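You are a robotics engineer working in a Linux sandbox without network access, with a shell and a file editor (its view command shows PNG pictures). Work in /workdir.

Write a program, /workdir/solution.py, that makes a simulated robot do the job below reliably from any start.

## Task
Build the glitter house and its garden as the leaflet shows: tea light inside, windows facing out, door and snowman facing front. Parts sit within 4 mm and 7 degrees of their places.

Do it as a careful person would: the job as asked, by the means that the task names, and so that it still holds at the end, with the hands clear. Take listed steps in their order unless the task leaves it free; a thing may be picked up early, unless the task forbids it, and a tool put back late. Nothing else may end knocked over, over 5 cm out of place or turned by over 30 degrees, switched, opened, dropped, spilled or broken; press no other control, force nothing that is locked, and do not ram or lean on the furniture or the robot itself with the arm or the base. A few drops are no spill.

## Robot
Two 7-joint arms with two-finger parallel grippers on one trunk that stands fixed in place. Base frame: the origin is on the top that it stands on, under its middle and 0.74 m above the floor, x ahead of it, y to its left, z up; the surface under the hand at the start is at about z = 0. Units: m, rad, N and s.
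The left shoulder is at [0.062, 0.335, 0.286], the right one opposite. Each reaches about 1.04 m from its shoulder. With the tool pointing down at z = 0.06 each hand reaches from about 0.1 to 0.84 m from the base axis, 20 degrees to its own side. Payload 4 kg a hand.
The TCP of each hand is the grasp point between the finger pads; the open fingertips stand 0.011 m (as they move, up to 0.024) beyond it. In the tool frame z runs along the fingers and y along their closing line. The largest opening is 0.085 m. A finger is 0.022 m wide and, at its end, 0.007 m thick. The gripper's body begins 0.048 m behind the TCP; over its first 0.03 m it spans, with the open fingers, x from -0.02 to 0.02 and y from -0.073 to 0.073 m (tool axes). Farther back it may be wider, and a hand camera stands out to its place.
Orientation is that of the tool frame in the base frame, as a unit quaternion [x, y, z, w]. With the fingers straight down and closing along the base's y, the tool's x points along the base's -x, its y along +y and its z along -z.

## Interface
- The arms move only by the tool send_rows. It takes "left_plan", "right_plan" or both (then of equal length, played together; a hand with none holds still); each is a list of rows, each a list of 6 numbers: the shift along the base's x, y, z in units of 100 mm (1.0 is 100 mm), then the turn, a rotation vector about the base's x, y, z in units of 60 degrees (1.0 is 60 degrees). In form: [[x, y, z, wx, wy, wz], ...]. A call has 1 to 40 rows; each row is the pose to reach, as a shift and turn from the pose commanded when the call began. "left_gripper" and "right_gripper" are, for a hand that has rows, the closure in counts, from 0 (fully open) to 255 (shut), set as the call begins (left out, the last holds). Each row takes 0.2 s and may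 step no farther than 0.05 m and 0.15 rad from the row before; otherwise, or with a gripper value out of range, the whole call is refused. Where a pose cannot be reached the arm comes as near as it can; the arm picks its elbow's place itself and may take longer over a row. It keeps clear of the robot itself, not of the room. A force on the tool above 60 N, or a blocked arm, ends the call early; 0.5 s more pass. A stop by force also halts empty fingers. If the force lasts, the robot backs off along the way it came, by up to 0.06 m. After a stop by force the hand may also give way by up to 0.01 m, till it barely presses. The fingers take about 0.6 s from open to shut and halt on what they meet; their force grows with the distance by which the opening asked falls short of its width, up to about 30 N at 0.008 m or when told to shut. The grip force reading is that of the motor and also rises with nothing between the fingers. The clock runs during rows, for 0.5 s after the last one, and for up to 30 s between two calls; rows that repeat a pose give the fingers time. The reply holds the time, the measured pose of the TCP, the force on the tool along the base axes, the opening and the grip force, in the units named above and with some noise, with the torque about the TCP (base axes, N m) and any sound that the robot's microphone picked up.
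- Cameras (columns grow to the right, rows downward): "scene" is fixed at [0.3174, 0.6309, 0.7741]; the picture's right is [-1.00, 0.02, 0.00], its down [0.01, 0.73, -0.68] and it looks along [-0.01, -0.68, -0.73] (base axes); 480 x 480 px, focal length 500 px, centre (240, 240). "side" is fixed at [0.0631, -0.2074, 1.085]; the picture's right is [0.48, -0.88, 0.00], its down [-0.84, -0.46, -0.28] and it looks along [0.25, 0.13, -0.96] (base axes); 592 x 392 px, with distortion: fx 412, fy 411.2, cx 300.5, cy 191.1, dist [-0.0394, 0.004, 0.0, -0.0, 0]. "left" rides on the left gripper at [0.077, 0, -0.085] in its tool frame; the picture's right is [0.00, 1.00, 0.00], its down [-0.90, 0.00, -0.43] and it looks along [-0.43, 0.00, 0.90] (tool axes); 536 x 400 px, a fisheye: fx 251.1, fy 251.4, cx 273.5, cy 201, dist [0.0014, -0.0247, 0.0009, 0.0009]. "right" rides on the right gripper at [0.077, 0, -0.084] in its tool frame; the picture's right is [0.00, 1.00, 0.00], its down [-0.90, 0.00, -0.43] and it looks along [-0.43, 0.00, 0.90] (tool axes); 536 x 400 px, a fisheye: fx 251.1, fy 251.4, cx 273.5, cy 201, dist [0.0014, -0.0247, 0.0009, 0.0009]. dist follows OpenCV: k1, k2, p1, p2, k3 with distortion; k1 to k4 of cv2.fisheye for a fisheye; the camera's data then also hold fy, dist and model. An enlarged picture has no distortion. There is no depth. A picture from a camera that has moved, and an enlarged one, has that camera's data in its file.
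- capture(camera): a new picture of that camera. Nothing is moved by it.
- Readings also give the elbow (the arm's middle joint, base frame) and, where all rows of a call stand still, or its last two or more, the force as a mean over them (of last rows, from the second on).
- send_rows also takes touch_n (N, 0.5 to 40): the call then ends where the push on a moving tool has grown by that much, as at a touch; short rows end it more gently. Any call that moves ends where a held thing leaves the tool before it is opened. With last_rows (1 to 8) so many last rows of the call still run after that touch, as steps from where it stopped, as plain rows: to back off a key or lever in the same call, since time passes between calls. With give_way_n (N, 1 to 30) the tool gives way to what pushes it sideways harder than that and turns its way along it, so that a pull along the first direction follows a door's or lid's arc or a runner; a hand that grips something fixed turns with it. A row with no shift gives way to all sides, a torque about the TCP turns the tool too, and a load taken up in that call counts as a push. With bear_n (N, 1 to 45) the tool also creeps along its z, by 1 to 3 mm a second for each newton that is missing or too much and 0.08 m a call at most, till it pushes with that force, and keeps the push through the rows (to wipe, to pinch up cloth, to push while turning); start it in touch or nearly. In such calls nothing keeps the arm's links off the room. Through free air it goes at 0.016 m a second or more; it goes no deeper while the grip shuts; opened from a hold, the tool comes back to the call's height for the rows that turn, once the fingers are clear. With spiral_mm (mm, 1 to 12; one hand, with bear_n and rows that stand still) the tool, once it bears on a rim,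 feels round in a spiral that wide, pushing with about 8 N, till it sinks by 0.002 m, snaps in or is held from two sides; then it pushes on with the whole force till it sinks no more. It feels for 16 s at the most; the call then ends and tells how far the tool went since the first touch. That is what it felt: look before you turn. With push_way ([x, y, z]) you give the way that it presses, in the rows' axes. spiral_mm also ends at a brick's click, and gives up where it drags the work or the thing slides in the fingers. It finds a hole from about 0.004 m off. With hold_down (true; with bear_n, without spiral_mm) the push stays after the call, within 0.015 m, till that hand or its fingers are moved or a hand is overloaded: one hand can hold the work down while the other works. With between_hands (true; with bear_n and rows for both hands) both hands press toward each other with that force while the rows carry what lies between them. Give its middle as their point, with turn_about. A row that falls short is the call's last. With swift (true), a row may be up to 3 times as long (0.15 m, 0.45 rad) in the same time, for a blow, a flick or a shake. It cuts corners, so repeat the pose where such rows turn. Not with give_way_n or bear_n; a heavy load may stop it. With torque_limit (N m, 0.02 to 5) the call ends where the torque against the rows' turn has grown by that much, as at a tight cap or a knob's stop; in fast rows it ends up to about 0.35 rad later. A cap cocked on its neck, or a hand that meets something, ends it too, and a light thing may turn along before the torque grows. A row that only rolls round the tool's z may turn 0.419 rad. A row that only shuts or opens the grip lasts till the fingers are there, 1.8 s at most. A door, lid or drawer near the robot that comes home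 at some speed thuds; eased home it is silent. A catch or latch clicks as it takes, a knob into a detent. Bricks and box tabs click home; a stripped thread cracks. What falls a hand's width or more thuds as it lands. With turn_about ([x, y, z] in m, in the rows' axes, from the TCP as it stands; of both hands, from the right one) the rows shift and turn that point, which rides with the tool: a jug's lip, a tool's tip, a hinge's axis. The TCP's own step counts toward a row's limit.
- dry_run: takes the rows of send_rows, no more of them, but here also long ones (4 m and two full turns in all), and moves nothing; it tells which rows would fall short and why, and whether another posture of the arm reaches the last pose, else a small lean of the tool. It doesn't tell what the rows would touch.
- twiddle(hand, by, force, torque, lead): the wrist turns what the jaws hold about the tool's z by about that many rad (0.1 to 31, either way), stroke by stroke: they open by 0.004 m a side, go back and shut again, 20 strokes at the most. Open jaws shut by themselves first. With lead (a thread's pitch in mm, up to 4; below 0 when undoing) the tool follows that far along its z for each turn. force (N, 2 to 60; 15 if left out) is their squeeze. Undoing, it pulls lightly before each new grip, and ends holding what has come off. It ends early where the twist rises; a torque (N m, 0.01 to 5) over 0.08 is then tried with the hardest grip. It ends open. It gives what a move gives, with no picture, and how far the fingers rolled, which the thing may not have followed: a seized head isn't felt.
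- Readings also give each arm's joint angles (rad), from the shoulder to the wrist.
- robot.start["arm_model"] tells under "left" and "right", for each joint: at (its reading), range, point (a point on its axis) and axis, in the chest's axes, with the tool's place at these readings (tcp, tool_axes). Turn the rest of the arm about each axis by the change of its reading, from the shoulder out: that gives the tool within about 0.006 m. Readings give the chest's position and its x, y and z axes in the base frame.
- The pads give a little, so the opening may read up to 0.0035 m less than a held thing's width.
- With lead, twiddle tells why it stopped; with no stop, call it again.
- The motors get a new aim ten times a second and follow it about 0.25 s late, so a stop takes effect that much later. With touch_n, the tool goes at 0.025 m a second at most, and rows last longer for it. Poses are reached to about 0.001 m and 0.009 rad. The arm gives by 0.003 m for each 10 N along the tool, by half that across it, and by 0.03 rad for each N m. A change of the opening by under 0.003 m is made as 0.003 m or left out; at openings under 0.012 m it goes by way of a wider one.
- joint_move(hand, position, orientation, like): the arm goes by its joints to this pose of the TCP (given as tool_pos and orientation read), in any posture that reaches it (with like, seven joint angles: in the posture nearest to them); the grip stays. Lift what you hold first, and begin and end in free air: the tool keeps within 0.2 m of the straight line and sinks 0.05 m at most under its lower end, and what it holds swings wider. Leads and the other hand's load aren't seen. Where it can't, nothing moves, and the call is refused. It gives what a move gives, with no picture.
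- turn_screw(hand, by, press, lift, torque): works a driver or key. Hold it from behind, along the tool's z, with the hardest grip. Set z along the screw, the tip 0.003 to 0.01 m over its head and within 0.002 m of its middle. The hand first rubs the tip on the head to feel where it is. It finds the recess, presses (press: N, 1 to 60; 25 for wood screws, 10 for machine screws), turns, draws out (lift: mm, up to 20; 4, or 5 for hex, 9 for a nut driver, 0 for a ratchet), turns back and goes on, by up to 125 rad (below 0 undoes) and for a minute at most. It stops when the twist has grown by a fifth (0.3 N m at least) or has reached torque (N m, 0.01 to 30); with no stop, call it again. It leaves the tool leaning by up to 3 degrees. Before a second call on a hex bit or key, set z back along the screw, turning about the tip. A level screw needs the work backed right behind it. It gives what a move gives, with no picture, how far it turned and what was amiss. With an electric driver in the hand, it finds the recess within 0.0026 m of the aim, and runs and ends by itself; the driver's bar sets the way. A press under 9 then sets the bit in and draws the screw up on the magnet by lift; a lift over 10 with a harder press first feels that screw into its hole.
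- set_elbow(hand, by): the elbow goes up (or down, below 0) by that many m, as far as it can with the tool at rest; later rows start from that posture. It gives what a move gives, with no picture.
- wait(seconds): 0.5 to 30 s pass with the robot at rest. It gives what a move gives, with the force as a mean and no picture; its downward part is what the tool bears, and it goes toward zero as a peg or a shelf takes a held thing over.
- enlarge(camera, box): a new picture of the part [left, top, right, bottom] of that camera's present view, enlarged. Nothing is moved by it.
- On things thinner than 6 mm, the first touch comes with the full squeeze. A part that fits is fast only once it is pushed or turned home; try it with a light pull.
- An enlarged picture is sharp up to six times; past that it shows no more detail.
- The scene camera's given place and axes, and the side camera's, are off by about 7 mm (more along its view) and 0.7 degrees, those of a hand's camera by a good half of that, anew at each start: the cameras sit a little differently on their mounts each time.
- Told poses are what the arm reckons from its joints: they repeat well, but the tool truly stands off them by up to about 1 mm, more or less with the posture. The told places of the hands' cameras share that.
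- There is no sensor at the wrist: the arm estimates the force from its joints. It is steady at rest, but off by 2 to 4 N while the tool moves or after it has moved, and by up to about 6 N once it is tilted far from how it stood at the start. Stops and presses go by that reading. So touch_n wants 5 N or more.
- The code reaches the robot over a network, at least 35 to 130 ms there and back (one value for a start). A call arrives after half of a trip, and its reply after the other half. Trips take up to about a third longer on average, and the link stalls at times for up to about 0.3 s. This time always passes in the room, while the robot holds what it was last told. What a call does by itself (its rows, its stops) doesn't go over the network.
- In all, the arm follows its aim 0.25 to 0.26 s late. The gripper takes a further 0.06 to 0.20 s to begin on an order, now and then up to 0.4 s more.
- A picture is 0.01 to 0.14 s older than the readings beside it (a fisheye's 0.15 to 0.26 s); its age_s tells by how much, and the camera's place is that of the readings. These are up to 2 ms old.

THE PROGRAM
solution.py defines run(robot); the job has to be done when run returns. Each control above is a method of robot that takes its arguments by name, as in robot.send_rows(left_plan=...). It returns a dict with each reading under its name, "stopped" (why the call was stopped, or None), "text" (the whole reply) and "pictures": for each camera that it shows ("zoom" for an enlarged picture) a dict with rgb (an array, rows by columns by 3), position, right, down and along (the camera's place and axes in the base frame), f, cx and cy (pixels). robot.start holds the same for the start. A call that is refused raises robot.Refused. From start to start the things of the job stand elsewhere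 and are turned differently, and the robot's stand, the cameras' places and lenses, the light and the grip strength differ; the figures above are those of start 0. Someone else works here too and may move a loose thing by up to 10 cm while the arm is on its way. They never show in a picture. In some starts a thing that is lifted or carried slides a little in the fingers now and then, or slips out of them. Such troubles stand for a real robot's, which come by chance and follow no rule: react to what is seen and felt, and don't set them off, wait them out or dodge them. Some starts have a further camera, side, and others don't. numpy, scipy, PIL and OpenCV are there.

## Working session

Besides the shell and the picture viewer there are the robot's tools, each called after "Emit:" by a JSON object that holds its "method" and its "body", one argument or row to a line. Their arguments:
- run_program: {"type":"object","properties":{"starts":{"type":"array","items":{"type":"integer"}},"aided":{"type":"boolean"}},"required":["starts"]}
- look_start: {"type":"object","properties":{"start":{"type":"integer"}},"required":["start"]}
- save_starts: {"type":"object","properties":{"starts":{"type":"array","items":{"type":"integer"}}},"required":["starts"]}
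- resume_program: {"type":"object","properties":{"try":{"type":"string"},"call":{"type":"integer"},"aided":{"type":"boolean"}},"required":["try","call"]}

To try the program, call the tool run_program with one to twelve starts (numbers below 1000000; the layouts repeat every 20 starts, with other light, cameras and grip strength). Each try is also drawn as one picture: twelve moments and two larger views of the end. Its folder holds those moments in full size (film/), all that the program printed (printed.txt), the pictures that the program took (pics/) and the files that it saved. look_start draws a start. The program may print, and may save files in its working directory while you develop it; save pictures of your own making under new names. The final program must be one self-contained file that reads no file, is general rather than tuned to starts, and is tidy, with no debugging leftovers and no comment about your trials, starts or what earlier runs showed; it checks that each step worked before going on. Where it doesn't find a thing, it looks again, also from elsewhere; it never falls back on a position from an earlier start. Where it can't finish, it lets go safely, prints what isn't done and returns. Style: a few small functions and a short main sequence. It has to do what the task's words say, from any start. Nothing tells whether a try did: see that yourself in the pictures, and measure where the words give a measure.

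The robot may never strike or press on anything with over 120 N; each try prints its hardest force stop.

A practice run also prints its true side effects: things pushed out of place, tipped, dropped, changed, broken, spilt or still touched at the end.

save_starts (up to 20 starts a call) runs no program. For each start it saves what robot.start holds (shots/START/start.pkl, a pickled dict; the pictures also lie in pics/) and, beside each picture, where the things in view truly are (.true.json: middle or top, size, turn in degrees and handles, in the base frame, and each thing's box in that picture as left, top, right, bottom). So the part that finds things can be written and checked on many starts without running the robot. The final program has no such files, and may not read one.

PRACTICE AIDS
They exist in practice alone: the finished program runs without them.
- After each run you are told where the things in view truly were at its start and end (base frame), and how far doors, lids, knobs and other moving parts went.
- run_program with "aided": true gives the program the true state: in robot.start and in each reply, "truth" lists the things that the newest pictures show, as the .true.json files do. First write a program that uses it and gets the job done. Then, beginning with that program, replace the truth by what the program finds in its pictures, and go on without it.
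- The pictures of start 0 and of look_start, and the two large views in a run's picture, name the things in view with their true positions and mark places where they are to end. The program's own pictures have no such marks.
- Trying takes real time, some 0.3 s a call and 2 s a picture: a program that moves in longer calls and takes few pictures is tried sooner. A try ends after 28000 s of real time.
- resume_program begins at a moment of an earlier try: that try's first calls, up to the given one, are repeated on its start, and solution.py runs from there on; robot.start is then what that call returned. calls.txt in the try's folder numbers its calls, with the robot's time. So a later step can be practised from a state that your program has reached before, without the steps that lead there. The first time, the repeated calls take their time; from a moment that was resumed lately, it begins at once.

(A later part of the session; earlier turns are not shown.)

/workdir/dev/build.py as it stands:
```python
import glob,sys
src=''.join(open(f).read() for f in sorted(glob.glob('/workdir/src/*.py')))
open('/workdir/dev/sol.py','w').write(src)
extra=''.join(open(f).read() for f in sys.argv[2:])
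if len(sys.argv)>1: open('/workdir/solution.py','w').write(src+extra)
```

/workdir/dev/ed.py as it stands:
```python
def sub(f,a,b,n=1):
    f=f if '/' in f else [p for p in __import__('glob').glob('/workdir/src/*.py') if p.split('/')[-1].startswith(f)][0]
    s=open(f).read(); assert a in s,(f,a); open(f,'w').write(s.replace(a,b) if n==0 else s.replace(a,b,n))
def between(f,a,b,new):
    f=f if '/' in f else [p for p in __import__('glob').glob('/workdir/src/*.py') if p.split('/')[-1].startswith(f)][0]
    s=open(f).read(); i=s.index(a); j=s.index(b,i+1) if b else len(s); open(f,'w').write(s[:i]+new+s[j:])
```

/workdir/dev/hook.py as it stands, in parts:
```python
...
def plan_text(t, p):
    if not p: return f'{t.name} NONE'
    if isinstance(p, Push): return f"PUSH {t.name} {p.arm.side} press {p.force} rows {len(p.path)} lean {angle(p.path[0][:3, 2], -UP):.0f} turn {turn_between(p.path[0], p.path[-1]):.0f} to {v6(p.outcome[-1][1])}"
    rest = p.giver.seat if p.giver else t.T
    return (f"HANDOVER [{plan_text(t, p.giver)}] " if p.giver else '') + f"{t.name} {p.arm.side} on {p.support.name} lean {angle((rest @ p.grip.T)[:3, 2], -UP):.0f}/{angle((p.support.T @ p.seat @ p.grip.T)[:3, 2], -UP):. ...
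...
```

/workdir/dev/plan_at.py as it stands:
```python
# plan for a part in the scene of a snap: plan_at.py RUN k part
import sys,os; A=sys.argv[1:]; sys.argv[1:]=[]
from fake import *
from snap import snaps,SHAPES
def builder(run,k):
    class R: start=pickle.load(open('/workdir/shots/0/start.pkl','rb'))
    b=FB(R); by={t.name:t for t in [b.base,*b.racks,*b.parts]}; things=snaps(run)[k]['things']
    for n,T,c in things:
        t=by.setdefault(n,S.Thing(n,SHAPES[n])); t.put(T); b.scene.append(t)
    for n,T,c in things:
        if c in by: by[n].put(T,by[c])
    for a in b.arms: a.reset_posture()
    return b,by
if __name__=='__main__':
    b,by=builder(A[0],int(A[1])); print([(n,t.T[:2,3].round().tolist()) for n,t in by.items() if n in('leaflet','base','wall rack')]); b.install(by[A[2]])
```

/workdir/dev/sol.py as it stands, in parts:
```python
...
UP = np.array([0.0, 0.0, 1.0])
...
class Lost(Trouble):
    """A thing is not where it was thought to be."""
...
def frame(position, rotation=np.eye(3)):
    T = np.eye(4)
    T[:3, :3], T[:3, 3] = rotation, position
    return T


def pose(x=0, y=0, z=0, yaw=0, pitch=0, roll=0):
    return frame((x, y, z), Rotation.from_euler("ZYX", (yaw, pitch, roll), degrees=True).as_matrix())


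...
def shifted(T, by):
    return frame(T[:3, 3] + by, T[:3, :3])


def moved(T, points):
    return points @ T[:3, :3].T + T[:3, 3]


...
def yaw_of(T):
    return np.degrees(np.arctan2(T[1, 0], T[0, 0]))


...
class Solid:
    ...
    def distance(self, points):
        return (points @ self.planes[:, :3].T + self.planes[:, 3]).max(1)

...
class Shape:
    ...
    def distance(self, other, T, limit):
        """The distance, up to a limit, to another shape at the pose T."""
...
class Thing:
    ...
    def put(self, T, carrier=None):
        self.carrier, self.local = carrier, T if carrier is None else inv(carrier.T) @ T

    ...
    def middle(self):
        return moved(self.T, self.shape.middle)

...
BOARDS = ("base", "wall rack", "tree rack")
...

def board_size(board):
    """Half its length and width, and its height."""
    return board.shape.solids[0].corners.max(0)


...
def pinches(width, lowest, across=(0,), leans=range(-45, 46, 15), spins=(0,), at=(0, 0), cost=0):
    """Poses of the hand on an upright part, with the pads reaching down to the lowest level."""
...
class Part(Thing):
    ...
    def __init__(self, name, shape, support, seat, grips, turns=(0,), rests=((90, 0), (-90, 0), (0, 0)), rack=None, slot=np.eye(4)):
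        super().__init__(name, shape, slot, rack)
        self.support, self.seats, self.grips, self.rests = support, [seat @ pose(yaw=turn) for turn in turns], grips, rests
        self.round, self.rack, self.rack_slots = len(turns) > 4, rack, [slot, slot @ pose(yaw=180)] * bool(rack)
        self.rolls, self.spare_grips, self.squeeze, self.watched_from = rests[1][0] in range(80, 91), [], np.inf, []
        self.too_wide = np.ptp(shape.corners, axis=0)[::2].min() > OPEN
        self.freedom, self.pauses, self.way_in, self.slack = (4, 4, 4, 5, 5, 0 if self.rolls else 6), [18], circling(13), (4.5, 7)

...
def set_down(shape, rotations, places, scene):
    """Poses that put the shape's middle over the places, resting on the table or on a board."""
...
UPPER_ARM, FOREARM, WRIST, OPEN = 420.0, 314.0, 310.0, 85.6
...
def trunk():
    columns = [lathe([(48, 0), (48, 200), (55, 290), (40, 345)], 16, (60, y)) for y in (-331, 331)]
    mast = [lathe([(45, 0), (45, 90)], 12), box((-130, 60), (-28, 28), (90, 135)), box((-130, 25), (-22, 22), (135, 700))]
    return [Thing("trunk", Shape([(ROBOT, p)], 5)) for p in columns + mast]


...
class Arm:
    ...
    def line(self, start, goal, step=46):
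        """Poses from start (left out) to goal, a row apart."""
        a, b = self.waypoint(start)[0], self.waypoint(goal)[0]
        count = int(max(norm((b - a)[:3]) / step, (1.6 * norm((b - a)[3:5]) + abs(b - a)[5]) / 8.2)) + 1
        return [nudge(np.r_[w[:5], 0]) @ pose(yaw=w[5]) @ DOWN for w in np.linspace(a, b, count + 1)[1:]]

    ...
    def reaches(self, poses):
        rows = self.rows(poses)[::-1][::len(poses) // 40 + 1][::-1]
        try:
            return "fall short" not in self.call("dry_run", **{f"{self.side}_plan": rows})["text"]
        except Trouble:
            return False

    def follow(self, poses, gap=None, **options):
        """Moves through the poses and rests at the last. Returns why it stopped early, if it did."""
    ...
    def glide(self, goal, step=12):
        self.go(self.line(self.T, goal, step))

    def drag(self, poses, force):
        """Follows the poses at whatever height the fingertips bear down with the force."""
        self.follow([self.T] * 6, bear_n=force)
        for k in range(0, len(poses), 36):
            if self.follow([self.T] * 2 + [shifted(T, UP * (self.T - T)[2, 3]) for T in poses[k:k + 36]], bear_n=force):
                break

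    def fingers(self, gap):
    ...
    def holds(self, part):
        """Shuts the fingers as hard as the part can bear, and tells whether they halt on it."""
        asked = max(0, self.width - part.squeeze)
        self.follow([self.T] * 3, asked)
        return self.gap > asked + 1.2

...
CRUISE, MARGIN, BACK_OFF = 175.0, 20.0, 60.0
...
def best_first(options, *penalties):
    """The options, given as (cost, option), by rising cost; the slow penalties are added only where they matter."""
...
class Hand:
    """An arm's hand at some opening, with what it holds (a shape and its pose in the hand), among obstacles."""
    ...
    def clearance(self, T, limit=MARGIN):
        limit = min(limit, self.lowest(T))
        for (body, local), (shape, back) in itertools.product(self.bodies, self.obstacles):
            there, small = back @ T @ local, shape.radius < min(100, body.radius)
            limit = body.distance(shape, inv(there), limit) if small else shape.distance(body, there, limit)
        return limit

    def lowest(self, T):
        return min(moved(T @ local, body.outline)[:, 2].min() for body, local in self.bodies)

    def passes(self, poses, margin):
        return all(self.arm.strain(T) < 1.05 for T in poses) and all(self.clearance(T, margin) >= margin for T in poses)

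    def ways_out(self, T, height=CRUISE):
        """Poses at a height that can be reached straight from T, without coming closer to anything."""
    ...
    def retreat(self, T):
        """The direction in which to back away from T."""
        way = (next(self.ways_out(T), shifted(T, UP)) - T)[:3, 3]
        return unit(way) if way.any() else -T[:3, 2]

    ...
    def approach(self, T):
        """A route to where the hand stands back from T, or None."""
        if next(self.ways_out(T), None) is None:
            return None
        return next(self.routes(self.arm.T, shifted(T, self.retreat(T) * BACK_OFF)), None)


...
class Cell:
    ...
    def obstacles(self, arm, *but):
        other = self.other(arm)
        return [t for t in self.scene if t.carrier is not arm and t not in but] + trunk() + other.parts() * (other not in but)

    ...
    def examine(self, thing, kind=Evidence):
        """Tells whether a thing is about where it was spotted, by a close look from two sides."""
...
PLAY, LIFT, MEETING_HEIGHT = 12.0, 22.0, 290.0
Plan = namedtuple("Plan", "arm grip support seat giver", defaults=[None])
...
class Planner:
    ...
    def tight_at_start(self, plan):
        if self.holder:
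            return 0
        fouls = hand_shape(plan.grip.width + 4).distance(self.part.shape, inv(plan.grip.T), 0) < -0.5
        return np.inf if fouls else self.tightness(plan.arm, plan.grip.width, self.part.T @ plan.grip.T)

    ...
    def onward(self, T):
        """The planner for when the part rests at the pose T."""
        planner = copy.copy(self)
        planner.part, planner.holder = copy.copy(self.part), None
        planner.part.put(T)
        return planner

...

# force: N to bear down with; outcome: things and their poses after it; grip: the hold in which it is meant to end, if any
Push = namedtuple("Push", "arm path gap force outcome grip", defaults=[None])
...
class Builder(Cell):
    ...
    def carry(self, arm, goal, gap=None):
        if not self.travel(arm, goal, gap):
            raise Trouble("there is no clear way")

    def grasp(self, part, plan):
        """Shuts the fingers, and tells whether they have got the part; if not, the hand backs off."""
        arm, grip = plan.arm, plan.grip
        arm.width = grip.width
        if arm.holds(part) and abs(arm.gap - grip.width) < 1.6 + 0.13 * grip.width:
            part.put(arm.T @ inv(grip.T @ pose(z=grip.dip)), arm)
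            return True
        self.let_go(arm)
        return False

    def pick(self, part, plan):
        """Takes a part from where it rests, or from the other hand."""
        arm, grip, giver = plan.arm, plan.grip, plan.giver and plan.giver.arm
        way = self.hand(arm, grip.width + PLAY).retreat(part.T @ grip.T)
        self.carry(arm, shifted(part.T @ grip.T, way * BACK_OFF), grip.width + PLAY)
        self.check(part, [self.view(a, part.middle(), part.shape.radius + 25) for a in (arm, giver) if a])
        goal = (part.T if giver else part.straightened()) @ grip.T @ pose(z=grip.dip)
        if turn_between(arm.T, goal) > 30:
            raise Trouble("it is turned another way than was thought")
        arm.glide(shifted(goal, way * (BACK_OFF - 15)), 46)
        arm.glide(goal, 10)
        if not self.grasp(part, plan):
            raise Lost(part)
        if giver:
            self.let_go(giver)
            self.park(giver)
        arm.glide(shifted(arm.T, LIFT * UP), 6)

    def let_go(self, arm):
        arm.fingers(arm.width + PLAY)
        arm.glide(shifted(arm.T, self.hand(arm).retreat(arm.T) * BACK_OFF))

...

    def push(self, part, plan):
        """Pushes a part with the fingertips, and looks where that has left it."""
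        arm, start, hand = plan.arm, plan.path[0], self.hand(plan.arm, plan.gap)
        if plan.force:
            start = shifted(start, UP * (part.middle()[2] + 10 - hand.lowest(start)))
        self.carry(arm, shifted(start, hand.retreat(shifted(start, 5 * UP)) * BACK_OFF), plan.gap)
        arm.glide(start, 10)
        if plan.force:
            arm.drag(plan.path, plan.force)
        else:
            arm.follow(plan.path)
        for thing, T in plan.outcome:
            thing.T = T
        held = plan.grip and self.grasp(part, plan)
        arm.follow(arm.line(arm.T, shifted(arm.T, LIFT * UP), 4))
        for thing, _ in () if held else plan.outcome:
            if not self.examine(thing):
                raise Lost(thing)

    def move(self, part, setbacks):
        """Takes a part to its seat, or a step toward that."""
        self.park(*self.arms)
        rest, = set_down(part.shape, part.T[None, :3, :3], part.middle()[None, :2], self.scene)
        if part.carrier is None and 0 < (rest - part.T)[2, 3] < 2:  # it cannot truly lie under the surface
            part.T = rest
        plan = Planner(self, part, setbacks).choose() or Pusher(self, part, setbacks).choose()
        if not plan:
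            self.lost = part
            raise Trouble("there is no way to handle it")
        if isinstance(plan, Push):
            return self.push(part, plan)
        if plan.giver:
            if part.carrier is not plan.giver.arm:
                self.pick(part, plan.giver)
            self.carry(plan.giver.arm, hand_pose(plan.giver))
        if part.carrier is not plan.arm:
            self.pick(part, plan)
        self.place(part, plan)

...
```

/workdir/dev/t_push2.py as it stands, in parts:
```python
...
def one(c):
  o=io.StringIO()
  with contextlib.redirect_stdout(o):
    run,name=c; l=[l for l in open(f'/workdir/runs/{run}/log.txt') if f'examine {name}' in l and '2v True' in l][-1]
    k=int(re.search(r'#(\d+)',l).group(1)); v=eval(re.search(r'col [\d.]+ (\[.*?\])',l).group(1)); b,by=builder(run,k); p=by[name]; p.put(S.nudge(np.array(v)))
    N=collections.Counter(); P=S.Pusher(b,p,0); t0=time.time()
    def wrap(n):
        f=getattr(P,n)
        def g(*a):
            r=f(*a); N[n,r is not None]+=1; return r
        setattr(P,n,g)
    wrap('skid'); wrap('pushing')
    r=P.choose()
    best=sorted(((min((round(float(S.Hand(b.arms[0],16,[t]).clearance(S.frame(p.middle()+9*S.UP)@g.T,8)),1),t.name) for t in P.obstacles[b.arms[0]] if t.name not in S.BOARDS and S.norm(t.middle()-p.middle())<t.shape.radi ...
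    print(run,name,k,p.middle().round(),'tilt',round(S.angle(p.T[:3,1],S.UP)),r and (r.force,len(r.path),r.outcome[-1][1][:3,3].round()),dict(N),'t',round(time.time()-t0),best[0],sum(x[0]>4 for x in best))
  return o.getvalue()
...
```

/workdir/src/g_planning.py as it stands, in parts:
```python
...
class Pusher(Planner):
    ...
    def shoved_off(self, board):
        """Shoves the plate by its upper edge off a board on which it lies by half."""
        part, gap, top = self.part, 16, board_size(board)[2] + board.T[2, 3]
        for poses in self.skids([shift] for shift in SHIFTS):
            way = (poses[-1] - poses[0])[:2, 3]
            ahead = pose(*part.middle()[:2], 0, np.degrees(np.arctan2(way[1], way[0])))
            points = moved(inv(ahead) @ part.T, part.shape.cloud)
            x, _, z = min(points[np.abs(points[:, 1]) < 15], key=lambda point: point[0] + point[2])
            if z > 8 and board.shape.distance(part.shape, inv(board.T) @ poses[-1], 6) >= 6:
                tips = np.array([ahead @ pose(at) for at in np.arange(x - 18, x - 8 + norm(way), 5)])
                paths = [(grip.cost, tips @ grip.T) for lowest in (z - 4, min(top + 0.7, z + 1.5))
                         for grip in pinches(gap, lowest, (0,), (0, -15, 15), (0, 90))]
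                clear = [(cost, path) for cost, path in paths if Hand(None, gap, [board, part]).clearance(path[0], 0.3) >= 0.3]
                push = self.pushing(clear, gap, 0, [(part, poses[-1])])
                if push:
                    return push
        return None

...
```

```bash
cd /workdir/dev; cp -r ../src /tmp/src_051; cat > _e.py <<'EOF'
from ed import *
between('g','# force: N to bear down with',None,'''Push = namedtuple("Push", "arm path force outcome")  # force: N to bear down with; outcome: the part's pose after it
PUSH_GAP = 16
SHIFTS = [far * pose(yaw=yaw)[:3, 0] for far in (25, 50, 80, 120, 160) for yaw in range(0, 360, 20)]


class Pusher(Planner):
    """Finds a push with the fingertips after which a plate that lies about flat is nearer to being gripped."""

    def pushing(self, paths, force, outcome):
        """The push along the easiest of the paths, given with their costs, on which a hand keeps clear of everything."""
        options = [(cost + max(map(arm.effort, path[[0, -1]])), (arm, path)) for cost, path in paths for arm in self.cell.arms]
        for arm, path in best_first(options):
            hand, raised = Hand(arm, PUSH_GAP, [t for t in self.obstacles[arm] if t.name not in BOARDS]), pose(z=5) @ path
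            out = hand.passes(raised[::2], 4) and list(itertools.islice(hand.ways_out(raised[-1]), 1))
            there = out and hand.approach(raised[0])
            if there and arm.reaches([*there, *path, *out]):
                return Push(arm, list(path), force, outcome)
        return None

    def slides(self):
        """The part's poses along straight ways on which nothing stops it, the shortest first."""
        part, others = self.part, [t for t in self.cell.scene + trunk() if t is not self.part]
        flat = pose(yaw=yaw_of(part.T), roll=90 * np.sign(part.T[2, 1]))[:3, :3]

        def room(T):
            return np.array([t.shape.distance(part.shape, inv(t.T) @ shifted(T, 2.5 * UP), 2) for t in others])

        for shift in SHIFTS:
            places = np.linspace(part.middle(), part.middle() + shift, int(norm(shift) / 6) + 2)[:, :2]
            poses = set_down(part.shape, np.array([flat] * len(places)), places, others)
            least = room(poses[0]) - 0.5
            if np.diff(poses[:, 2, 3]).max() < 1 and all((room(T) > least).all() for T in poses[::-3]):
                yield poses

    def can_be_gripped(self):
        takes = self.takes(self.part.spare_grips)
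        return any(cost + self.tight_at_start(Plan(arm, grip, None, None)) < np.inf for cost, arm, grip in takes)

    def dragged(self):
        """Slides the plate, with the fingertips on it, to where it can be gripped."""
        part = self.part
        spots = np.array([(0, 0, 0), (1, 0, 0), (-1, 0, 0), UP, -UP]) * 0.3 * np.ptp(part.shape.corners, axis=0) @ part.T[:2, :3].T
        presses = [grip for at in spots for grip in pinches(PUSH_GAP, 1.5, (0,), (0, -25, 25), range(0, 180, 30), at, norm(at) / 4)]
        useful = (poses for poses in self.slides() if all(self.onward(T).can_be_gripped() for T in poses[-3::2]))
        for poses in itertools.islice(useful, 8):
            middles = np.array([frame(moved(T, part.shape.middle)) for T in poses])
            yield self.pushing([(grip.cost, middles @ grip.T) for grip in presses], 14, poses[-1])

    def shoved_off(self, board):
        """Shoves the plate by its upper edge off a board on which it lies by half."""
        part, top = self.part, board.T[2, 3] + board_height(board)
        for poses in itertools.islice(self.slides(), 40):
            way = (poses[-1] - poses[0])[:2, 3]
            ahead = pose(*part.middle()[:2], 0, np.degrees(np.arctan2(way[1], way[0])))
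            points = moved(inv(ahead) @ part.T, part.shape.cloud)
            x, _, z = min(points[np.abs(points[:, 1]) < 15], key=lambda point: point[0] + point[2])
            if z > 8 and board.shape.distance(part.shape, inv(board.T) @ poses[-1], 6) >= 6:
                tips = np.array([ahead @ pose(at) for at in np.arange(x - 18, x - 8 + norm(way), 5)])
                grips = [grip for lowest in (z - 4, min(top + 0.7, z + 1.5))
                         for grip in pinches(PUSH_GAP, lowest, (0,), (0, -15, 15), (0, 90))
                         if Hand(None, PUSH_GAP, [board, part]).clearance(tips[0] @ grip.T, 0.3) >= 0.3]
                yield self.pushing([(grip.cost, tips @ grip.T) for grip in grips], 0, poses[-1])

    def choose(self):
        part, heights = self.part, moved(self.part.T, self.part.shape.outline)[:, 2]
        if part.carrier or not part.spare_grips or part.grips[0].width > 5 or abs(part.T[2, 1]) < 0.8 or part.middle()[2] > 40:
            return None
        shoves = [self.shoved_off(board) for board in (self.cell.base, *self.cell.racks)
                  if board.shape.distance(part.shape, inv(board.T) @ part.T, 3) < 3
                  and heights.min() + 8 < board_height(board) < heights.max() + 2]
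        return next(filter(None, itertools.chain(*shoves, self.dragged())), None)
''')
between('h','    def push(self','    def move(self','''    def push(self, part, plan):
        """Pushes a part with the fingertips, and looks where that has left it."""
        arm, start, hand = plan.arm, plan.path[0], self.hand(plan.arm, PUSH_GAP)
        if plan.force:
            start = shifted(start, UP * (part.middle()[2] + 10 - hand.lowest(start)))
        self.carry(arm, shifted(start, hand.retreat(shifted(start, 5 * UP)) * BACK_OFF), PUSH_GAP)
        arm.glide(start, 10)
        if plan.force:
            arm.drag(plan.path, plan.force)
        else:
            arm.follow(plan.path)
        part.T = plan.outcome
        arm.follow(arm.line(arm.T, shifted(arm.T, LIFT * UP), 3))
        if not self.examine(part):
            raise Lost(part)

''')
between('h','    def grasp(self','    def pick(self','')
sub('h','''        if not self.grasp(part, plan):
            raise Lost(part)
''','''        arm.width = grip.width
        if not arm.holds(part) or abs(arm.gap - grip.width) > 1.6 + 0.13 * grip.width:
            self.let_go(arm)
            raise Lost(part)
        part.put(arm.T @ inv(grip.T @ pose(z=grip.dip)), arm)
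''')
sub('b','''def board_size(board):
    """Half its length and width, and its height."""
    return board.shape.solids[0].corners.max(0)
''','''def board_height(board):
    return board.shape.solids[0].corners[:, 2].max()
''')
sub('b','''        self.too_wide = np.ptp(shape.corners, axis=0)[::2].min() > OPEN
''','')
sub('d','''        for k in range(0, len(poses), 36):
            if self.follow([self.T] * 2 + [shifted(T, UP * (self.T - T)[2, 3]) for T in poses[k:k + 36]], bear_n=force):
                break
''','''        self.follow([self.T] * 2 + [shifted(T, UP * (self.T - T)[2, 3]) for T in poses], bear_n=force)
''')
EOF
python3 _e.py; grep -n "board_size\|too_wide" ../src/*.py *.py | grep -v "^sol.py\|_e.py"; cat ../src/c_vision.py
```

```text
../src/c_vision.py:387:        size, local = board_size(board), moved(inv(board.T), points)

# ---------------------------------------------------------------- seeing

# For each colour: log(R/G) and log(B/G) under white light, their spreads, and the range of its brightness against the base's.
COLOURS = np.float32([
    (0.04, -0.05, 0.09, 0.12, 0.36, 9),     # white
    (0.09, -0.10, 0.14, 0.14, 0.30, 9),     # cream
    (0.19, -0.16, 0.23, 0.14, 0.20, 9),     # beige
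    (1.10, -0.08, 0.47, 0.22, 0.05, 9),     # red
    (0.58, -0.25, 0.19, 0.18, 0.05, 0.6),   # brick
    (-0.27, -0.58, 0.36, 0.25, 0.03, 9),    # green
    (-0.42, -0.18, 0.32, 0.16, 0.03, 9),    # teal
    (0.05, -0.04, 0.14, 0.17, 0.01, 0.42),  # black
    (0.27, -0.70, 0.16, 0.25, 0.30, 9),     # amber
    (0.67, -0.77, 0.17, 0.38, 0.03, 9),     # orange
    (0.37, -0.53, 0.18, 0.19, 0.05, 0.50),  # brown
    (0.24, -0.36, 0.12, 0.16, 0.15, 9),     # wood
    (0.34, -0.40, 0.12, 0.17, 0.05, 9),     # rack
    (0.01, 0.00, 0.12, 0.13, 0.01, 0.60),   # slot
    (0.07, -0.06, 0.16, 0.20, 0.01, 9),     # robot
    (0.19, -0.30, 0.10, 0.15, 0.05, 9),     # unknown, mostly the table
])
NEAR, FAR = (5, 3, 2, 1.5, 1, 0.8), (15, 10, 6, 3, 1.5, 1, 0.8)  # how far edges are looked for, round by round
SKEW = 25.0  # how far the boards, the leaflet and the tray may be turned from facing the robot


def lit(colour, upward):
    """The colours that faces show, by how far they point upward: brown is paler in the light from above."""
    return np.where((colour == BROWN) & (upward > 0.75), WOOD, colour)


def likeness(rgb, colour, leeway=1.0):
    """How well white-balanced pixels fit a colour, from 0 to 1."""
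    u, v, u_spread, v_spread, darkest, brightest = np.moveaxis(COLOURS[colour], -1, 0)
    r, g, b = np.moveaxis(np.log(rgb + 0.03), -1, 0)
    light = np.log(rgb @ np.float32([1, 1, 1]) / 3 + 1e-3)
    beyond = np.maximum(0, np.maximum(np.log(darkest) - light, light - np.log(brightest)))
    off = ((r - g - u) / u_spread) ** 2 + ((b - g - v) / v_spread) ** 2
    return np.exp(-0.5 * (off ** 2 + (beyond / 0.15) ** 2) / leeway ** 4)


class View:
    """An enlarged picture, the pose of its camera (T), which rides on a hand (local), and the robot's parts that may show in it."""

    def __init__(self, picture, arm, robot_parts=()):
        self.told, self.mount = arm.T, inv(arm.T) @ camera_pose(picture)
        self.local, self.arm, self.robot_parts = arm.T @ arm.correction, arm, list(robot_parts)
        self.raw, self.f, self.centre = picture["rgb"], picture["f"], np.array([picture["cx"], picture["cy"]])
        self.size = np.array(self.raw.shape[1::-1])

    T = property(lambda self: self.local @ self.mount)

    def rgb(self, blur):
        return cv2.GaussianBlur(self.raw.astype(np.float32), (0, 0), blur) / np.float32(self.arm.white)

    def project(self, points):
        local = moved(inv(self.T), points)
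        return local[..., :2] / np.maximum(local[..., 2:], 1e-3) * self.f + self.centre

    def rays(self, pixels):
        return unit(np.column_stack([(pixels - self.centre) / self.f, np.ones(len(pixels))]) @ self.T[:3, :3].T)

    def shows(self, pixels, border=0):
        return ((pixels >= border) & (pixels <= self.size - 1 - border)).all(-1)

    def scale(self, point):
        """Pixels to a mm at a point."""
        return self.f / norm(point - self.T[:3, 3])


def camera_pose(picture):
    axes = Rotation.from_matrix(np.column_stack([picture[k] for k in ("right", "down", "along")]))
    return frame(np.array(picture["position"]) * 1000, axes.as_matrix())


def visible_edges(view, thing, scene, most):
    """Rows of the thing's edges that should show in the view, their pixels and normals there, and the colours on both sides."""
    eye, rows = view.T[:3, 3], thing.shape.edges
    to_eye = moved(inv(thing.T), eye) - rows[:, :3]
    first, second = (np.sum(rows[:, k:k + 3] * to_eye, axis=1) > 0 for k in (6, 9))
    rows = rows[(first != second) | (first & (np.sum(rows[:, 6:9] * rows[:, 9:], axis=1) < 0.7))]
    rows = rows[view.shows(view.project(moved(thing.T, rows[:, :3])), 6)]
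    rows = rows[np.random.default_rng(0).permutation(len(rows))[:most]]
    points = moved(thing.T, rows[:, :3])
    pixels = view.project(points)
    normals = unit(view.project(moved(thing.T, rows[:, :3] + 0.1 * rows[:, 3:6])) - pixels)[:, ::-1] * (1, -1)
    rays = view.rays(np.vstack([pixels, pixels - 1.5 * normals, pixels + 1.5 * normals]))
    reach, colour, facing = (np.split(a, 3) for a in cast(eye, rays, [*scene, *view.robot_parts]))
    distance = norm(points - eye, axis=1)
    apart = np.abs(np.minimum(reach[1], 1e4) - np.minimum(reach[2], 1e4)) > 8
    keep = (reach[0] > distance - 0.8) & ((colour[1] != colour[2]) | (np.sum(facing[1] * facing[2], axis=1) < 0.7) | apart)
    for side in (1, 2):
        keep &= (colour[side] != ROBOT) | (reach[side] > distance + 5)
    return rows[keep], pixels[keep], normals[keep], colour[1][keep], colour[2][keep]


def match_edges(view, thing, scene, window, most=800):
    """Looks up to window mm across each visible edge for the step in the picture that fits its colours."""
    rows, pixels, normals, before, after = visible_edges(view, thing, scene, most)
    points = rows[:, :3]
    if not len(points):
        return points, pixels, normals, np.zeros(0)
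    span = max(2.0, window * view.scale(thing.middle()))
    step = max(0.5, span / 24)
    side = int(np.ceil(max(2.5, 2 * step) / step))
    offsets = np.arange(-np.ceil(span / step) - side, np.ceil(span / step) + side + 1) * step
    grid = (pixels[:, None] + normals[:, None] * offsets[:, None]).astype(np.float32)
    profile = cv2.remap(view.rgb(max(0.9, step)), grid[..., 0], grid[..., 1], cv2.INTER_CUBIC, borderMode=cv2.BORDER_REPLICATE)
    profile = np.maximum(profile, 0)
    slope = norm(np.gradient(profile, axis=1), axis=2)
    a, b = profile[:, :-2 * side], profile[:, 2 * side:]
    contrast = norm(a - b, axis=2) / (norm(a + b, axis=2) / 2 + 0.1)
    fits = np.ones_like(contrast)
    for here, own, other in ((a, before, after), (b, after, before)):
        fits *= np.where((own >= ROBOT)[:, None], 1 - 0.6 * likeness(here, other[:, None]), 0.25 + 0.75 * likeness(here, own[:, None]))
    left, mid, right = slope[:, side - 1:-side - 1], slope[:, side:-side], slope[:, side + 1:1 - side]
    quality = contrast / (contrast + 0.12) * fits * ((mid >= left) & (mid > right))
    best = (quality * np.exp(-0.5 * (offsets[side:-side] / span) ** 2)).argmax(1)
    k = np.arange(len(points)), best
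    fine = (right[k] - left[k]) / np.maximum(2 * (2 * mid[k] - left[k] - right[k]), 1e-9)
    found = offsets[side + best] + np.clip(fine, -0.5, 0.5) * step
    return points, pixels + normals * found[:, None], normals, quality[k]


def refine(views, free, scene, windows=(5, 2.5, 1.2, 0.6), loose=()):
    """Moves things, and loose cameras, till the edges of the models lie on those of the pictures.

    free: pairs of a thing and how far it may be off along and about its own axes; loose: the same for groups of views.
    Returns for each thing the share of its edges that were found where the model has them.
    """
    groups = [([thing], spread) for thing, spread in free] + list(loose)
    starts = [[member.local for member in members] for members, _ in groups]
    spread = np.concatenate([s for _, s in groups]).astype(float)
    active, x = np.flatnonzero(spread), np.zeros(len(spread))
    scene = list(scene) + [thing for thing, _ in free if thing not in scene]

    def misfit(x):
        for k, (members, _) in enumerate(groups):
            change = nudge(x[6 * k:6 * k + 6])
            for member, start in zip(members, starts[k]):
                member.local = start @ change
        return np.concatenate([np.sum((v.project(moved(t.T, p)) - m) * n, axis=1) for v, t, (p, m, n, _) in matches])

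    for window in (*windows, windows[-1]):
        matches = [(v, t, match_edges(v, t, scene, window)) for v in views for t, _ in free]
        quality = np.concatenate([m[3] for _, _, m in matches])
        scale = np.concatenate([np.full(len(m[3]), v.scale(t.middle())) for v, t, m in matches])
        error = misfit(x)
        jacobian = np.column_stack([(misfit(x + 1e-3 * np.eye(len(x))[k]) - error) / 1e-3 for k in active])
        step = np.zeros(len(active))
        for share in (1, 0.5, 0.35, 0.25, 0.25):
            tolerance = np.maximum(0.5, share * window * scale)
            weight = quality / (1 + ((error + jacobian @ step) / tolerance) ** 2) ** 2 / (tolerance + 1.5) ** 2
            step = -np.linalg.solve(jacobian.T * weight @ jacobian + np.diag(spread[active] ** -2),
                                    jacobian.T @ (weight * error) + x[active] / spread[active] ** 2)
        x[active] += step
        error = misfit(x)
    found = (np.abs(error) < np.maximum(1.0, 0.45 * scale)) & (quality > 0.1)
    owner = np.concatenate([np.full(len(m[3]), [t for t, _ in free].index(t)) for _, t, m in matches])
    return [found[owner == k].sum() / (np.sum(owner == k) + 8) for k in range(len(free))]


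def in_sight(thing, eye, scene, most=400):
    """Points on the thing's faces, their colours, and how squarely each is seen from the eye (0 if it is hidden)."""
    shape = thing.shape
    chances = 1 / np.bincount(shape.colours)[shape.colours]
    chosen = np.random.default_rng(0).choice(len(chances), most, p=chances / chances.sum())
    points, normals = moved(thing.T, shape.faces[chosen, :3]), shape.faces[chosen, 3:] @ thing.T[:3, :3].T
    rays = unit(points - eye)
    free = cast(eye, rays, scene)[0] > norm(points - eye, axis=1) - 0.01
    return points, lit(shape.colours[chosen], normals[:, 2]), free * np.maximum(0, -np.sum(normals * rays, axis=1))


def colour_at(view, points, colours, within=0.0):
    """How well the picture shows these colours at these points, or within some mm of them."""
    pixels = view.project(points)
    around = pixels + np.array([(0, 0), (1, 0), (0, 1), (-1, 0), (0, -1)])[:, None] * within * view.scale(points[0])
    u, v = np.moveaxis(np.round(np.clip(around, 0, view.size - 1)).astype(int), -1, 0)
    return likeness(view.rgb(0.7)[v, u], colours).max(0) * view.shows(pixels)


def colour_fit(thing, views, scene):
    """How well the worst of the thing's colours shows where it should."""
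    found, seen = np.zeros((2, len(COLOURS)))
    for view in views:
        points, colours, weights = in_sight(thing, view.T[:3, 3], scene + view.robot_parts)
        np.add.at(found, colours, weights * colour_at(view, points, colours, 1.0))
        np.add.at(seen, colours, weights)
    return min(found[seen > 12] / seen[seen > 12], default=0)


def turn_to_nose(head, views, scene):
    """Turns the head about its axis to where its nose shows, or else is hidden. Tells whether that was a large turn."""
    turns = np.arange(-180, 180)
    points = moved(head.T @ pose(yaw=90), lathe([(r, NOSE_HEIGHT) for r in (11.5, 13, 14.5)], len(turns)))
    votes = np.zeros(len(points))
    for view in views:
        eye = view.T[:3, 3]
        reach, colour, _ = cast(eye, unit(points - eye), scene + view.robot_parts)
        votes += ((reach > norm(points - eye, axis=1)) | (colour == ORANGE)) * (colour_at(view, points, ORANGE) - 0.2)
    best = turns[np.argmax(gaussian_filter1d(votes.reshape(3, -1).sum(0), 6, mode="wrap") - np.abs(turns) / 1000)]
    head.T = head.T @ pose(yaw=best)
    return abs(best) > 5


def turn_to_windows(wall, views, scene):
    """Turns a wall that has the same outline upside down the way that its windows show. Tells whether it was turned."""
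    before, shown = wall.T, colour_fit(wall, views, scene)
    wall.T = before @ wall.twin
    turned = shown < 0.3 and colour_fit(wall, views, scene) > shown + 0.25
    wall.T = wall.T if turned else before
    return turned


def fit(views, free, scene, *options):
    """As refine, but it also finds the nose or the windows of the last of the things, as its outline does not tell of them."""
    shares, thing = refine(views, free, scene, *options), free[-1][0]
    turn = turn_to_nose if ORANGE in thing.shape.colours else None if thing.twin is None else turn_to_windows
    if turn and turn(thing, views, scene):
        shares = refine(views, free, scene, *options)
    return shares


def has_slid(part, freedom, start, share, views, scene):
    """Whether a held part fits far better after a slide or a swing between the pads; if so, it is moved there."""
    pads, fits = part.carrier.T @ pose(z=fingertip(part.carrier.width) - 11), [(max(0.6, share + 0.12), part.T, False)]
    for drop, swing in ((7, 0), (14, 0), (21, 0), (28, 0), (3, -9), (3, 9), (3, -18), (3, 18)):
        part.T = shifted(pads @ pose(pitch=swing) @ inv(pads) @ start, -drop * UP)
        fits.append((refine(views, [(part, freedom)], scene, (6, 4, 2, 1, 0.8))[0], part.T, True))
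    _, part.T, slid = max(fits, key=lambda found: found[0])
    return slid


def track(views, free, scene, loose=()):
    """Follows things over a short way, or else a longer one. Returns one that does not show there, if there is one.

    A thing needs to show less if what it sits in is well seen.
    """
    members, (last, freedom) = [thing for thing, _ in free] + views, free[-1]
    before, start, held = [member.local for member in members], last.T, isinstance(last.carrier, Arm)
    for windows in (NEAR, FAR):
        shares = fit(views, free, scene, windows, loose)
        if held and windows is NEAR and shares[-1] < 0.85 and has_slid(last, freedom, start, shares[-1], views, scene):
            shares = fit(views, free, scene, windows, loose)
        seen = {thing: share for (thing, _), share in zip(free, shares)}
        missed = next((t for t in seen if seen[t] < (0.2 if seen.get(t.carrier, 0) > 0.5 else 0.42) and not t.faint), None)
        if not missed:
            break
        for member, local in zip(members, before):
            member.local = local
    return missed


class Evidence:
    """Tells how much better a thing at some pose would explain the colours in the views than the rest of the scene does."""

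    def __init__(self, thing, views, scene, ruled_out=()):
        self.middle, self.ruled_out = thing.shape.middle, ruled_out
        self.blocks = [t for t in scene + trunk() if t is not thing and t.name in ("leaflet", "tray", "trunk")]
        members = [thing] + [t for t in scene if t.rides_on(thing)]
        self.others = [t for t in scene if t not in members]
        places = [np.eye(4) if t is thing else t.pose_on(thing) for t in members]
        rows = np.vstack([np.column_stack([moved(T, t.shape.faces[:, :3]), t.shape.faces[:, 3:] @ T[:3, :3].T, t.shape.colours,
                                           np.full(len(t.shape.faces), t.shape.spacing ** 2)]) for t, T in zip(members, places)])
        often = np.sqrt(np.bincount(rows[:, 6].astype(int), rows[:, 7]))[rows[:, 6].astype(int)] / rows[:, 7]
        often[rows[:, 6] == RACK] *= 3
        rows = rows[np.random.default_rng(0).choice(len(rows), 1000, p=1 / often / np.sum(1 / often))]
        self.points, self.normals = rows[:, :3].astype(np.float32), rows[:, 3:6].astype(np.float32)
        self.size = norm(self.points, axis=1).max()
        self.colours = rows[:, 6].astype(int)
        self.palette = np.union1d(self.colours, lit(self.colours, 1))
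        self.maps = [(view, *self.study(view)) for view in views]

    def study(self, view):
        width, height = view.size // 4
        pixels = np.mgrid[:height, :width][::-1].reshape(2, -1).T * 4 + 1.5
        reach, colour, _ = cast(view.T[:3, 3], view.rays(pixels), self.others + view.robot_parts)
        colour = cv2.resize(colour.reshape(height, width).astype(np.uint8), view.size.tolist(), interpolation=cv2.INTER_NEAREST)
        rgb = view.rgb(0.7)
        table = rgb[(colour == UNKNOWN) & (likeness(rgb, UNKNOWN) > 0.02)][::10] + 0.03
        if len(table) > 3000:
            rgb *= np.exp([COLOURS[UNKNOWN, 0], 0, COLOURS[UNKNOWN, 1]]) / np.median(table / table[:, 1:2], axis=0)
        known = np.maximum(*(likeness(rgb, spread(colour, np.ones((5, 5)))) for spread in (cv2.erode, cv2.dilate)))
        own = np.array([likeness(rgb, c) for c in self.palette])
        return reach.reshape(height, width), self.gain(rgb, own - np.maximum(known, 0.5 * (1 - own)))

    def gain(self, rgb, plain):
        return plain

    def hints(self, rng):
        """Places about where the views show the thing's colours, and the rest of the scene does not account for them."""
        places = [np.zeros((0, 2))]
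        for view, reach, gain in self.maps:
            for colour in gain:
                v, u = rng.permutation(np.argwhere(colour > 0.5))[:300].T
                rays, eye = view.rays(np.column_stack([u, v])), view.T[:3, 3]
                behind = np.minimum(reach[v // 4, u // 4], eye[2] / np.maximum(-rays[:, 2], 0.01))
                distance = behind - rng.uniform(0, self.size, len(u))
                places.append(eye[:2] + rays[:, :2] * distance[:, None] + rng.normal(size=(len(u), 2)) * self.size / 5)
        return np.vstack(places)

    def weigh(self, poses, count=1000):
        """For each pose: the evidence summed over the views, and the most that it could be."""
        R, origin = poses[:, :3, :3].astype(np.float32), poses[:, None, :3, 3].astype(np.float32)
        points, normals = self.points[:count] @ R.transpose(0, 2, 1) + origin, self.normals[:count] @ R.transpose(0, 2, 1)
        total, most = np.zeros((2, len(poses)))
        for view, reach, gain in self.maps:
            near = np.flatnonzero(view.shows(view.project(poses[:, :3, 3]), -self.size * view.scale(poses[:, :3, 3].mean(0)) - 40))
            pixels = view.project(points[near])
            n, m = np.nonzero(view.shows(pixels, 1))
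            (u, v), n = (pixels[n, m].T + 0.5).astype(int), near[n]
            to_eye = view.T[:3, 3] - points[n, m]
            distance = norm(to_eye, axis=1)
            area = np.maximum(0, np.sum(normals[n, m] * to_eye, axis=1) / distance) * (distance < reach[v // 4, u // 4] + 2) / count
            colours = np.searchsorted(self.palette, lit(self.colours[m], normals[n, m, 2]))
            total += np.bincount(n, area * gain[colours, v, u], len(poses))
            most += np.bincount(n, area, len(poses))
        return total, most + 0.03

    def score(self, poses, count=1000):
        total, most = self.weigh(poses, count)
        middles = poses[:, :3, :3] @ self.middle + poses[:, :3, 3]
        barred = [*(norm(middles - place, axis=1) < 25 for place in self.ruled_out),
                  *(t.shape.solids[0].distance(moved(inv(t.T), middles)) < 8 for t in self.blocks)]
        return total / np.sqrt(most + 0.3) - np.any(barred, axis=0)

    def agreement(self, T):
        return np.divide(*self.weigh(T[None]))[0]


class KeenEvidence(Evidence):
    """For a thing that has strayed: also weighs its edges against those that the rest of the scene does not account for."""

    def __init__(self, thing, views, scene, ruled_out=()):
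        super().__init__(thing, views, scene, ruled_out)
        turns, blank = Rotation.random(150, random_state=0).as_matrix(), copy.copy(views[0])
        blank.robot_parts = []
        copies = [Thing("", thing.shape, blank.T @ frame(350 * UP, R) @ frame(-self.middle)) for R in turns]
        self.sides = -turns[:, 2]
        self.outlines = np.float32([np.resize(visible_edges(blank, one, [one], 600)[0], (100, 12))[:, :6] for one in copies])
        self.edge_maps = [self.study_edges(view) for view in views]

    def gain(self, rgb, plain):
        """Lets only a clearly wrong colour count against the thing, as it may lie in another light."""
        return np.maximum(plain, [likeness(rgb, colour, 1.5) - 1 for colour in self.palette])

    def study_edges(self, view):
        """For each second pixel: how far the scene is, and for three tolerances and eight directions how near an unknown edge is."""
        rgb = np.log(view.rgb(1.2)[::2, ::2] + 0.05)
        pixels = np.mgrid[:len(rgb), :rgb.shape[1]][::-1].reshape(2, -1).T * 2
        reach, colour, normal = cast(view.T[:3, 3], view.rays(pixels), self.others + view.robot_parts)
        model = np.column_stack([colour, normal, np.minimum(reach, 2000) / 20]).reshape(*rgb.shape[:2], -1)
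        known = (cv2.morphologyEx(model, cv2.MORPH_GRADIENT, np.ones((3, 3))).max(2) > 0.6) | (model[..., 0] == ROBOT)
        du, dv = cv2.Sobel(rgb, -1, 1, 0), cv2.Sobel(rgb, -1, 0, 1)
        edges = (cv2.Canny(np.int16(500 * du), np.int16(500 * dv), 60, 110, L2gradient=True) > 0) & ~known
        across = np.angle(np.sum((du + 1j * dv) ** 2, axis=2))
        gaps = [cv2.distanceTransform(np.uint8(~edges | (np.cos(across - k * np.pi / 4) < 0.7)), cv2.DIST_L2, 3) for k in range(8)]
        nears = [(np.exp(-(gap / tolerance) ** 2), tolerance) for tolerance in (6, 3, 1.5) for gap in gaps]
        gains = np.float16([near - cv2.GaussianBlur(near, (0, 0), 2.5 * tolerance) - 0.15 for near, tolerance in nears])
        return view, reach.reshape(known.shape), np.where(known, np.maximum(gains, 0), gains).reshape(3, 8, *known.shape)

    def score(self, poses, count=1000):
        R, origin = poses[:, :3, :3].transpose(0, 2, 1), poses[:, None, :3, 3]
        total, most = np.zeros((2, len(poses)))
        for view, reach, gains in self.edge_maps:
            side = np.argmax((np.sum(R * (view.T[:3, 3] - origin), axis=2) - self.middle) @ self.sides.T, axis=1)
            rows = self.outlines[side, :count // 3 + 10]
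            points = rows[..., :3] @ R + origin
            pixels = view.project(points)
            n, m = np.nonzero(view.shows(pixels, 2))
            along = view.project(points + rows[..., 3:] @ R)[n, m] - pixels[n, m]
            way = np.round(np.arctan2(along[:, 0], -along[:, 1]) * 8 / np.pi).astype(int) % 8
            u, v = (pixels[n, m].T + 1).astype(int) // 2
            free = (norm(points[n, m] - view.T[:3, 3], axis=1) < reach[v, u] + 6) / rows.shape[1]
            total += np.bincount(n, free * gains[(count > 80) + (count > 250), way, v, u], len(poses))
            most += np.bincount(n, free, len(poses))
        return super().score(poses, count) + 1.5 * total / np.sqrt(most + 0.6)


def set_down(shape, rotations, places, scene):
    """Poses that put the shape's middle over the places, resting on the table or on a board."""
    poses = np.tile(np.eye(4), (len(places), 1, 1))
    poses[:, :3, :3], poses[:, :2, 3] = rotations, places - (rotations @ shape.middle)[:, :2]
    points = shape.outline @ rotations.transpose(0, 2, 1) + poses[:, None, :3, 3]
    floor = np.zeros(points.shape[:2])
    for board in (t for t in scene if t.name in BOARDS):
        size, local = board_size(board), moved(inv(board.T), points)
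        floor = np.where((np.abs(local[..., :2]) < size[:2] - 3).all(-1), size[2] + points[..., 2] - local[..., 2], floor)
    poses[:, 2, 3] = (floor - points[..., 2]).max(1)
    return poses


def varied_best(poses, scores, shape, count):
    """Indices of the best poses, with no more than a few of them alike in place and attitude."""
    order = np.argsort(-scores)
    cells = np.round(np.column_stack([(poses[:, :2, :3] @ shape.middle + poses[:, :2, 3]) / 60, poses[:, 2, 2] * 1.4]))
    taken = Counter()
    ranks = [taken.update([cell]) or taken[cell] for cell in map(tuple, cells[order])]
    return order[np.argsort(np.array(ranks) > 3 + count / 15, kind="stable")[:count]]


def search(thing, evidence, low, high):
    """The poses that fit the evidence best, with the thing's middle between the corners low and high."""
    rng, shape, standing = np.random.default_rng(0), thing.shape, thing.rests is None
    below, thorough = [] if standing else evidence.others, isinstance(evidence, KeenEvidence)

    def attitudes(n):
        yaws, spins = rng.uniform(-1, 1, (2, n))
        tilts, rolls = np.zeros((2, n)) if standing else np.array(thing.rests)[rng.integers(len(thing.rests), size=n)].T
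        leaning = rng.random(n) < 0.25 * (not standing)
        tilts, rolls = np.where(leaning, rng.uniform(-130, 130, n), tilts), np.where(leaning & (spins > 0), 360, rolls)
        turns = np.column_stack([yaws * (SKEW if standing else 180) - 90, tilts, spins * rolls])
        return Rotation.from_euler("ZXZ", turns, True).as_matrix()

    def first_guesses():
        places = rng.uniform(low, high, (int(np.clip(np.prod(np.subtract(high, low)), 4000, 24000)), 2))
        if len(hints) and not standing:
            places[len(places) // 3:] = rng.choice(hints, len(places) - len(places) // 3)
        guesses = set_down(shape, attitudes(len(places)), places, below)
        return guesses, evidence.score(guesses, 30 + 30 * standing)

    hints = evidence.hints(rng)
    hints = hints[((hints > low) & (hints < high)).all(1)]
    poses, scores = map(np.concatenate, zip(*(first_guesses() for _ in range(1 + 7 * thorough))))
    lifts = np.zeros(len(poses))  # it may rest on something else than a board, or have sunk into a slot
    for parents, children, step, count in ((300, 12, 1, 60), (100, 25, 0.7, 100), (50, 30, 0.5, 150), (24, 30, 0.35, 200),
                                           (16, 30, 0.2, 300), (12, 30, 0.12, 400), (12, 30, 0.06, 400)):
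        chosen = np.repeat(varied_best(poses, scores, shape, parents * (1 + 5 * thorough)), children)
        poses, vary = poses[chosen], (np.arange(len(chosen)) % children > 0)[:, None] * step
        turns = rng.normal(size=(len(poses), 3)) * vary * ((0, 0, 9) if standing else (8, 8, 25))
        rotations = Rotation.from_rotvec(turns, degrees=True).as_matrix() @ poses[:, :3, :3]
        anew = (rng.random(len(poses)) < vary[:, 0] - 0.4) | standing & (rotations[:, 1, 0] > -np.cos(np.radians(SKEW)))
        rotations[anew] = attitudes(anew.sum())
        places = (poses[:, :2, :3] @ shape.middle + poses[:, :2, 3]) + rng.normal(size=(len(poses), 2)) * vary * (4 + shape.radius / 8)
        poses = set_down(shape, rotations, np.clip(places, low, high), below)
        lifts = lifts[chosen] + rng.normal(size=len(poses)) * vary[:, 0] * 6 * (thorough and not standing)
        poses[:, 2, 3] += lifts
        scores = evidence.score(poses, count * (1 + standing)) - np.abs(lifts) / 300
        best = scores.reshape(-1, children).argmax(1) + np.arange(0, len(poses), children)
        poses, scores, lifts = poses[best], scores[best], lifts[best]
    poses = np.array([*poses, *(T for T in thing.slots() if np.array_equal(np.clip(T[:2, 3], low, high), T[:2, 3]))])
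    return poses[np.argsort(-evidence.score(poses))]


def distinct(poses, shape):
    """The poses that differ from all before them."""
    marks = poses[:, :3, :3] @ (shape.middle + 10 * UP) + poses[:, :3, 3]
    return [T for k, T in enumerate(poses) if not k or norm(marks[:k] - marks[k], axis=1).min() > 3]


def balance_white(arm, views, base=None):
    """Takes a camera's white from the base's top or, while that is unknown, from the coolest of its bright pixels."""
    pixels, samples = np.mgrid[:530:6, :530:6].reshape(2, -1).T, []
    for view in views:
        shown = pixels
        if base:
            _, colour, normal = cast(view.T[:3, 3], view.rays(pixels), [base, *view.robot_parts])
            shown = pixels[(colour == WHITE) & (normal[:, 2] > 0.9)]
        samples.append(view.raw[shown[:, 1], shown[:, 0]].astype(float))
    samples = np.vstack(samples)
    if not base:
        samples = samples[samples.min(1) >= np.percentile(samples.min(1), 90)]
        samples = samples[samples[:, 2] / samples[:, 0] >= np.median(samples[:, 2] / samples[:, 0])]
    arm.white = np.median(samples, axis=0)
```

```bash
cd /workdir/dev; cat > _e.py <<'EOF'
from ed import *
sub('b','''def board_height(board):
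    return board.shape.solids[0].corners[:, 2].max()
''','''def board_size(board):
    """Half its length and width, and its height."""
    return board.shape.solids[0].corners.max(0)
''')
sub('g','board_height(board)','board_size(board)[2]',0)
EOF
python3 _e.py; python3 build.py; sed -i "s/wrap('skid'); //; s/r.outcome\[-1\]\[1\]/r.outcome/" t_push2.py; sed -i 's/p.outcome\[-1\]\[1\]/p.outcome/' hook.py; timeout 500 python3 t_push2.py; cd ..; python3 dev/drops.py 2>&1 | tail -40 | cut -c1-160
```

```text
039_start200 door wall 41 [ 299. -191.   12.] tilt 20 (0, 12, array([ 301., -162.,   22.])) {('pushing', True): 1} t 1 (8.0, 'back wall') 86
039_start203 back wall 46 [237. 474.   7.] tilt 171 None {} t 0 (8.0, 'door wall') 104
039_start205 back wall 60 [545. 392.   1.] tilt 1 None {} t 0 (8.0, 'door wall') 92
039_start207 right fence 269 [268.  10.  22.] tilt 0 (14, 15, array([183., -39.,  22.])) {('pushing', True): 1} t 3 (8.0, 'back wall') 8
039_start208 back wall 44 [552. 263.   1.] tilt 180 None {} t 0 (8.0, 'door wall') 9
039_start219 back wall 48 [490. 324.   1.] tilt 180 None {} t 0 (8.0, 'door wall') 82
039_start219 right wall 93 [283.  99.  22.] tilt 0 (14, 10, array([296., 102.,  24.])) {('pushing', True): 1} t 4 (8.0, 'door wall') 95
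027_start121 back wall 33 [413. 135.  27.] tilt 145 None {} t 0 (8.0, 'door wall') 54
027_start138 back wall 20 [398. 256.  11.] tilt 169 None {} t 0 (8.0, 'door wall') 88
026_start102 back wall 37 [478. 220.  68.] tilt 126 None {} t 0 (8.0, 'door wall') 96
027_start125 left wall 35 [356. 197.  21.] tilt 2 (14, 6, array([359., 174.,  22.])) {('pushing', True): 1} t 1 (8.0, 'back wall') 108
027_start130 right green tree half 130 [ 290. -272.   20.] tilt 0 None {('pushing', False): 8} t 10 (-2.1, 'left green tree half') 0
027_start139 right teal tree half 83 [ 203. -156.   13.] tilt 32 (0, 13, array([ 229., -192.,   18.])) {('pushing', False): 1, ('pushing', True): 1} t 1 (8.0, 'back wall') 80
027_start138 left fence 160 [205. 251.   0.] tilt 180 None {} t 4 (8.0, 'back wall') 84
Counter({'ok': 41, 'GRIP': 10, 'SEE': 5})
Traceback (most recent call last):
  File "/workdir/dev/drops.py", line 25, in <module>
    if res!=sys.argv[1]: continue
            ~~~~~~~~^^^
IndexError: list index out of range
```

```bash
cd /workdir; for d in runs/0*; do if [ -f $d/log.txt ] && ! grep -q "hook_drop\|DRILL\|TRIAL\|DROP" $d/log.txt; then n=$(grep -c "left the tool" $d/log.txt); e=$(grep -c "choose" $d/log.txt); [ $e -gt 10 ] && echo "$(basename $d) $n $(grep -B30 'left the tool' $d/log.txt | grep choose | awk '{print $4,$5,$6}' | tr '\n' ';' | cut -c1-100)"; fi; done > /tmp/nat.txt; wc -l < /tmp/nat.txt; awk '$2>0' /tmp/nat.txt
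```

```text
81
012_start15 3 right green tree;left teal tree;
015_start39 3 street lamp right;snowman body right;
023_start75 3 snowman body left;snowman head right;
024_start84 3 door wall left;left wall left;
029_start150 3 snowman body right;snowman head right;
029_start151 3 roof right on;left green tree;
033_start155 3 right green tree;left teal tree;
033_start158 3 snowman head left;left fence left;
033_start159 3 left wall right;right wall left;
037_start168 3 right green tree;left teal tree;
037_start172 3 snowman head right;left fence left;
037_start182 3 snowman body right;snowman head right;
044_start205 4 PUSH back wall;PUSH back wall;PUSH back wall;PUSH back wall;PUSH back wall;PUSH back wall;PUSH back 
```

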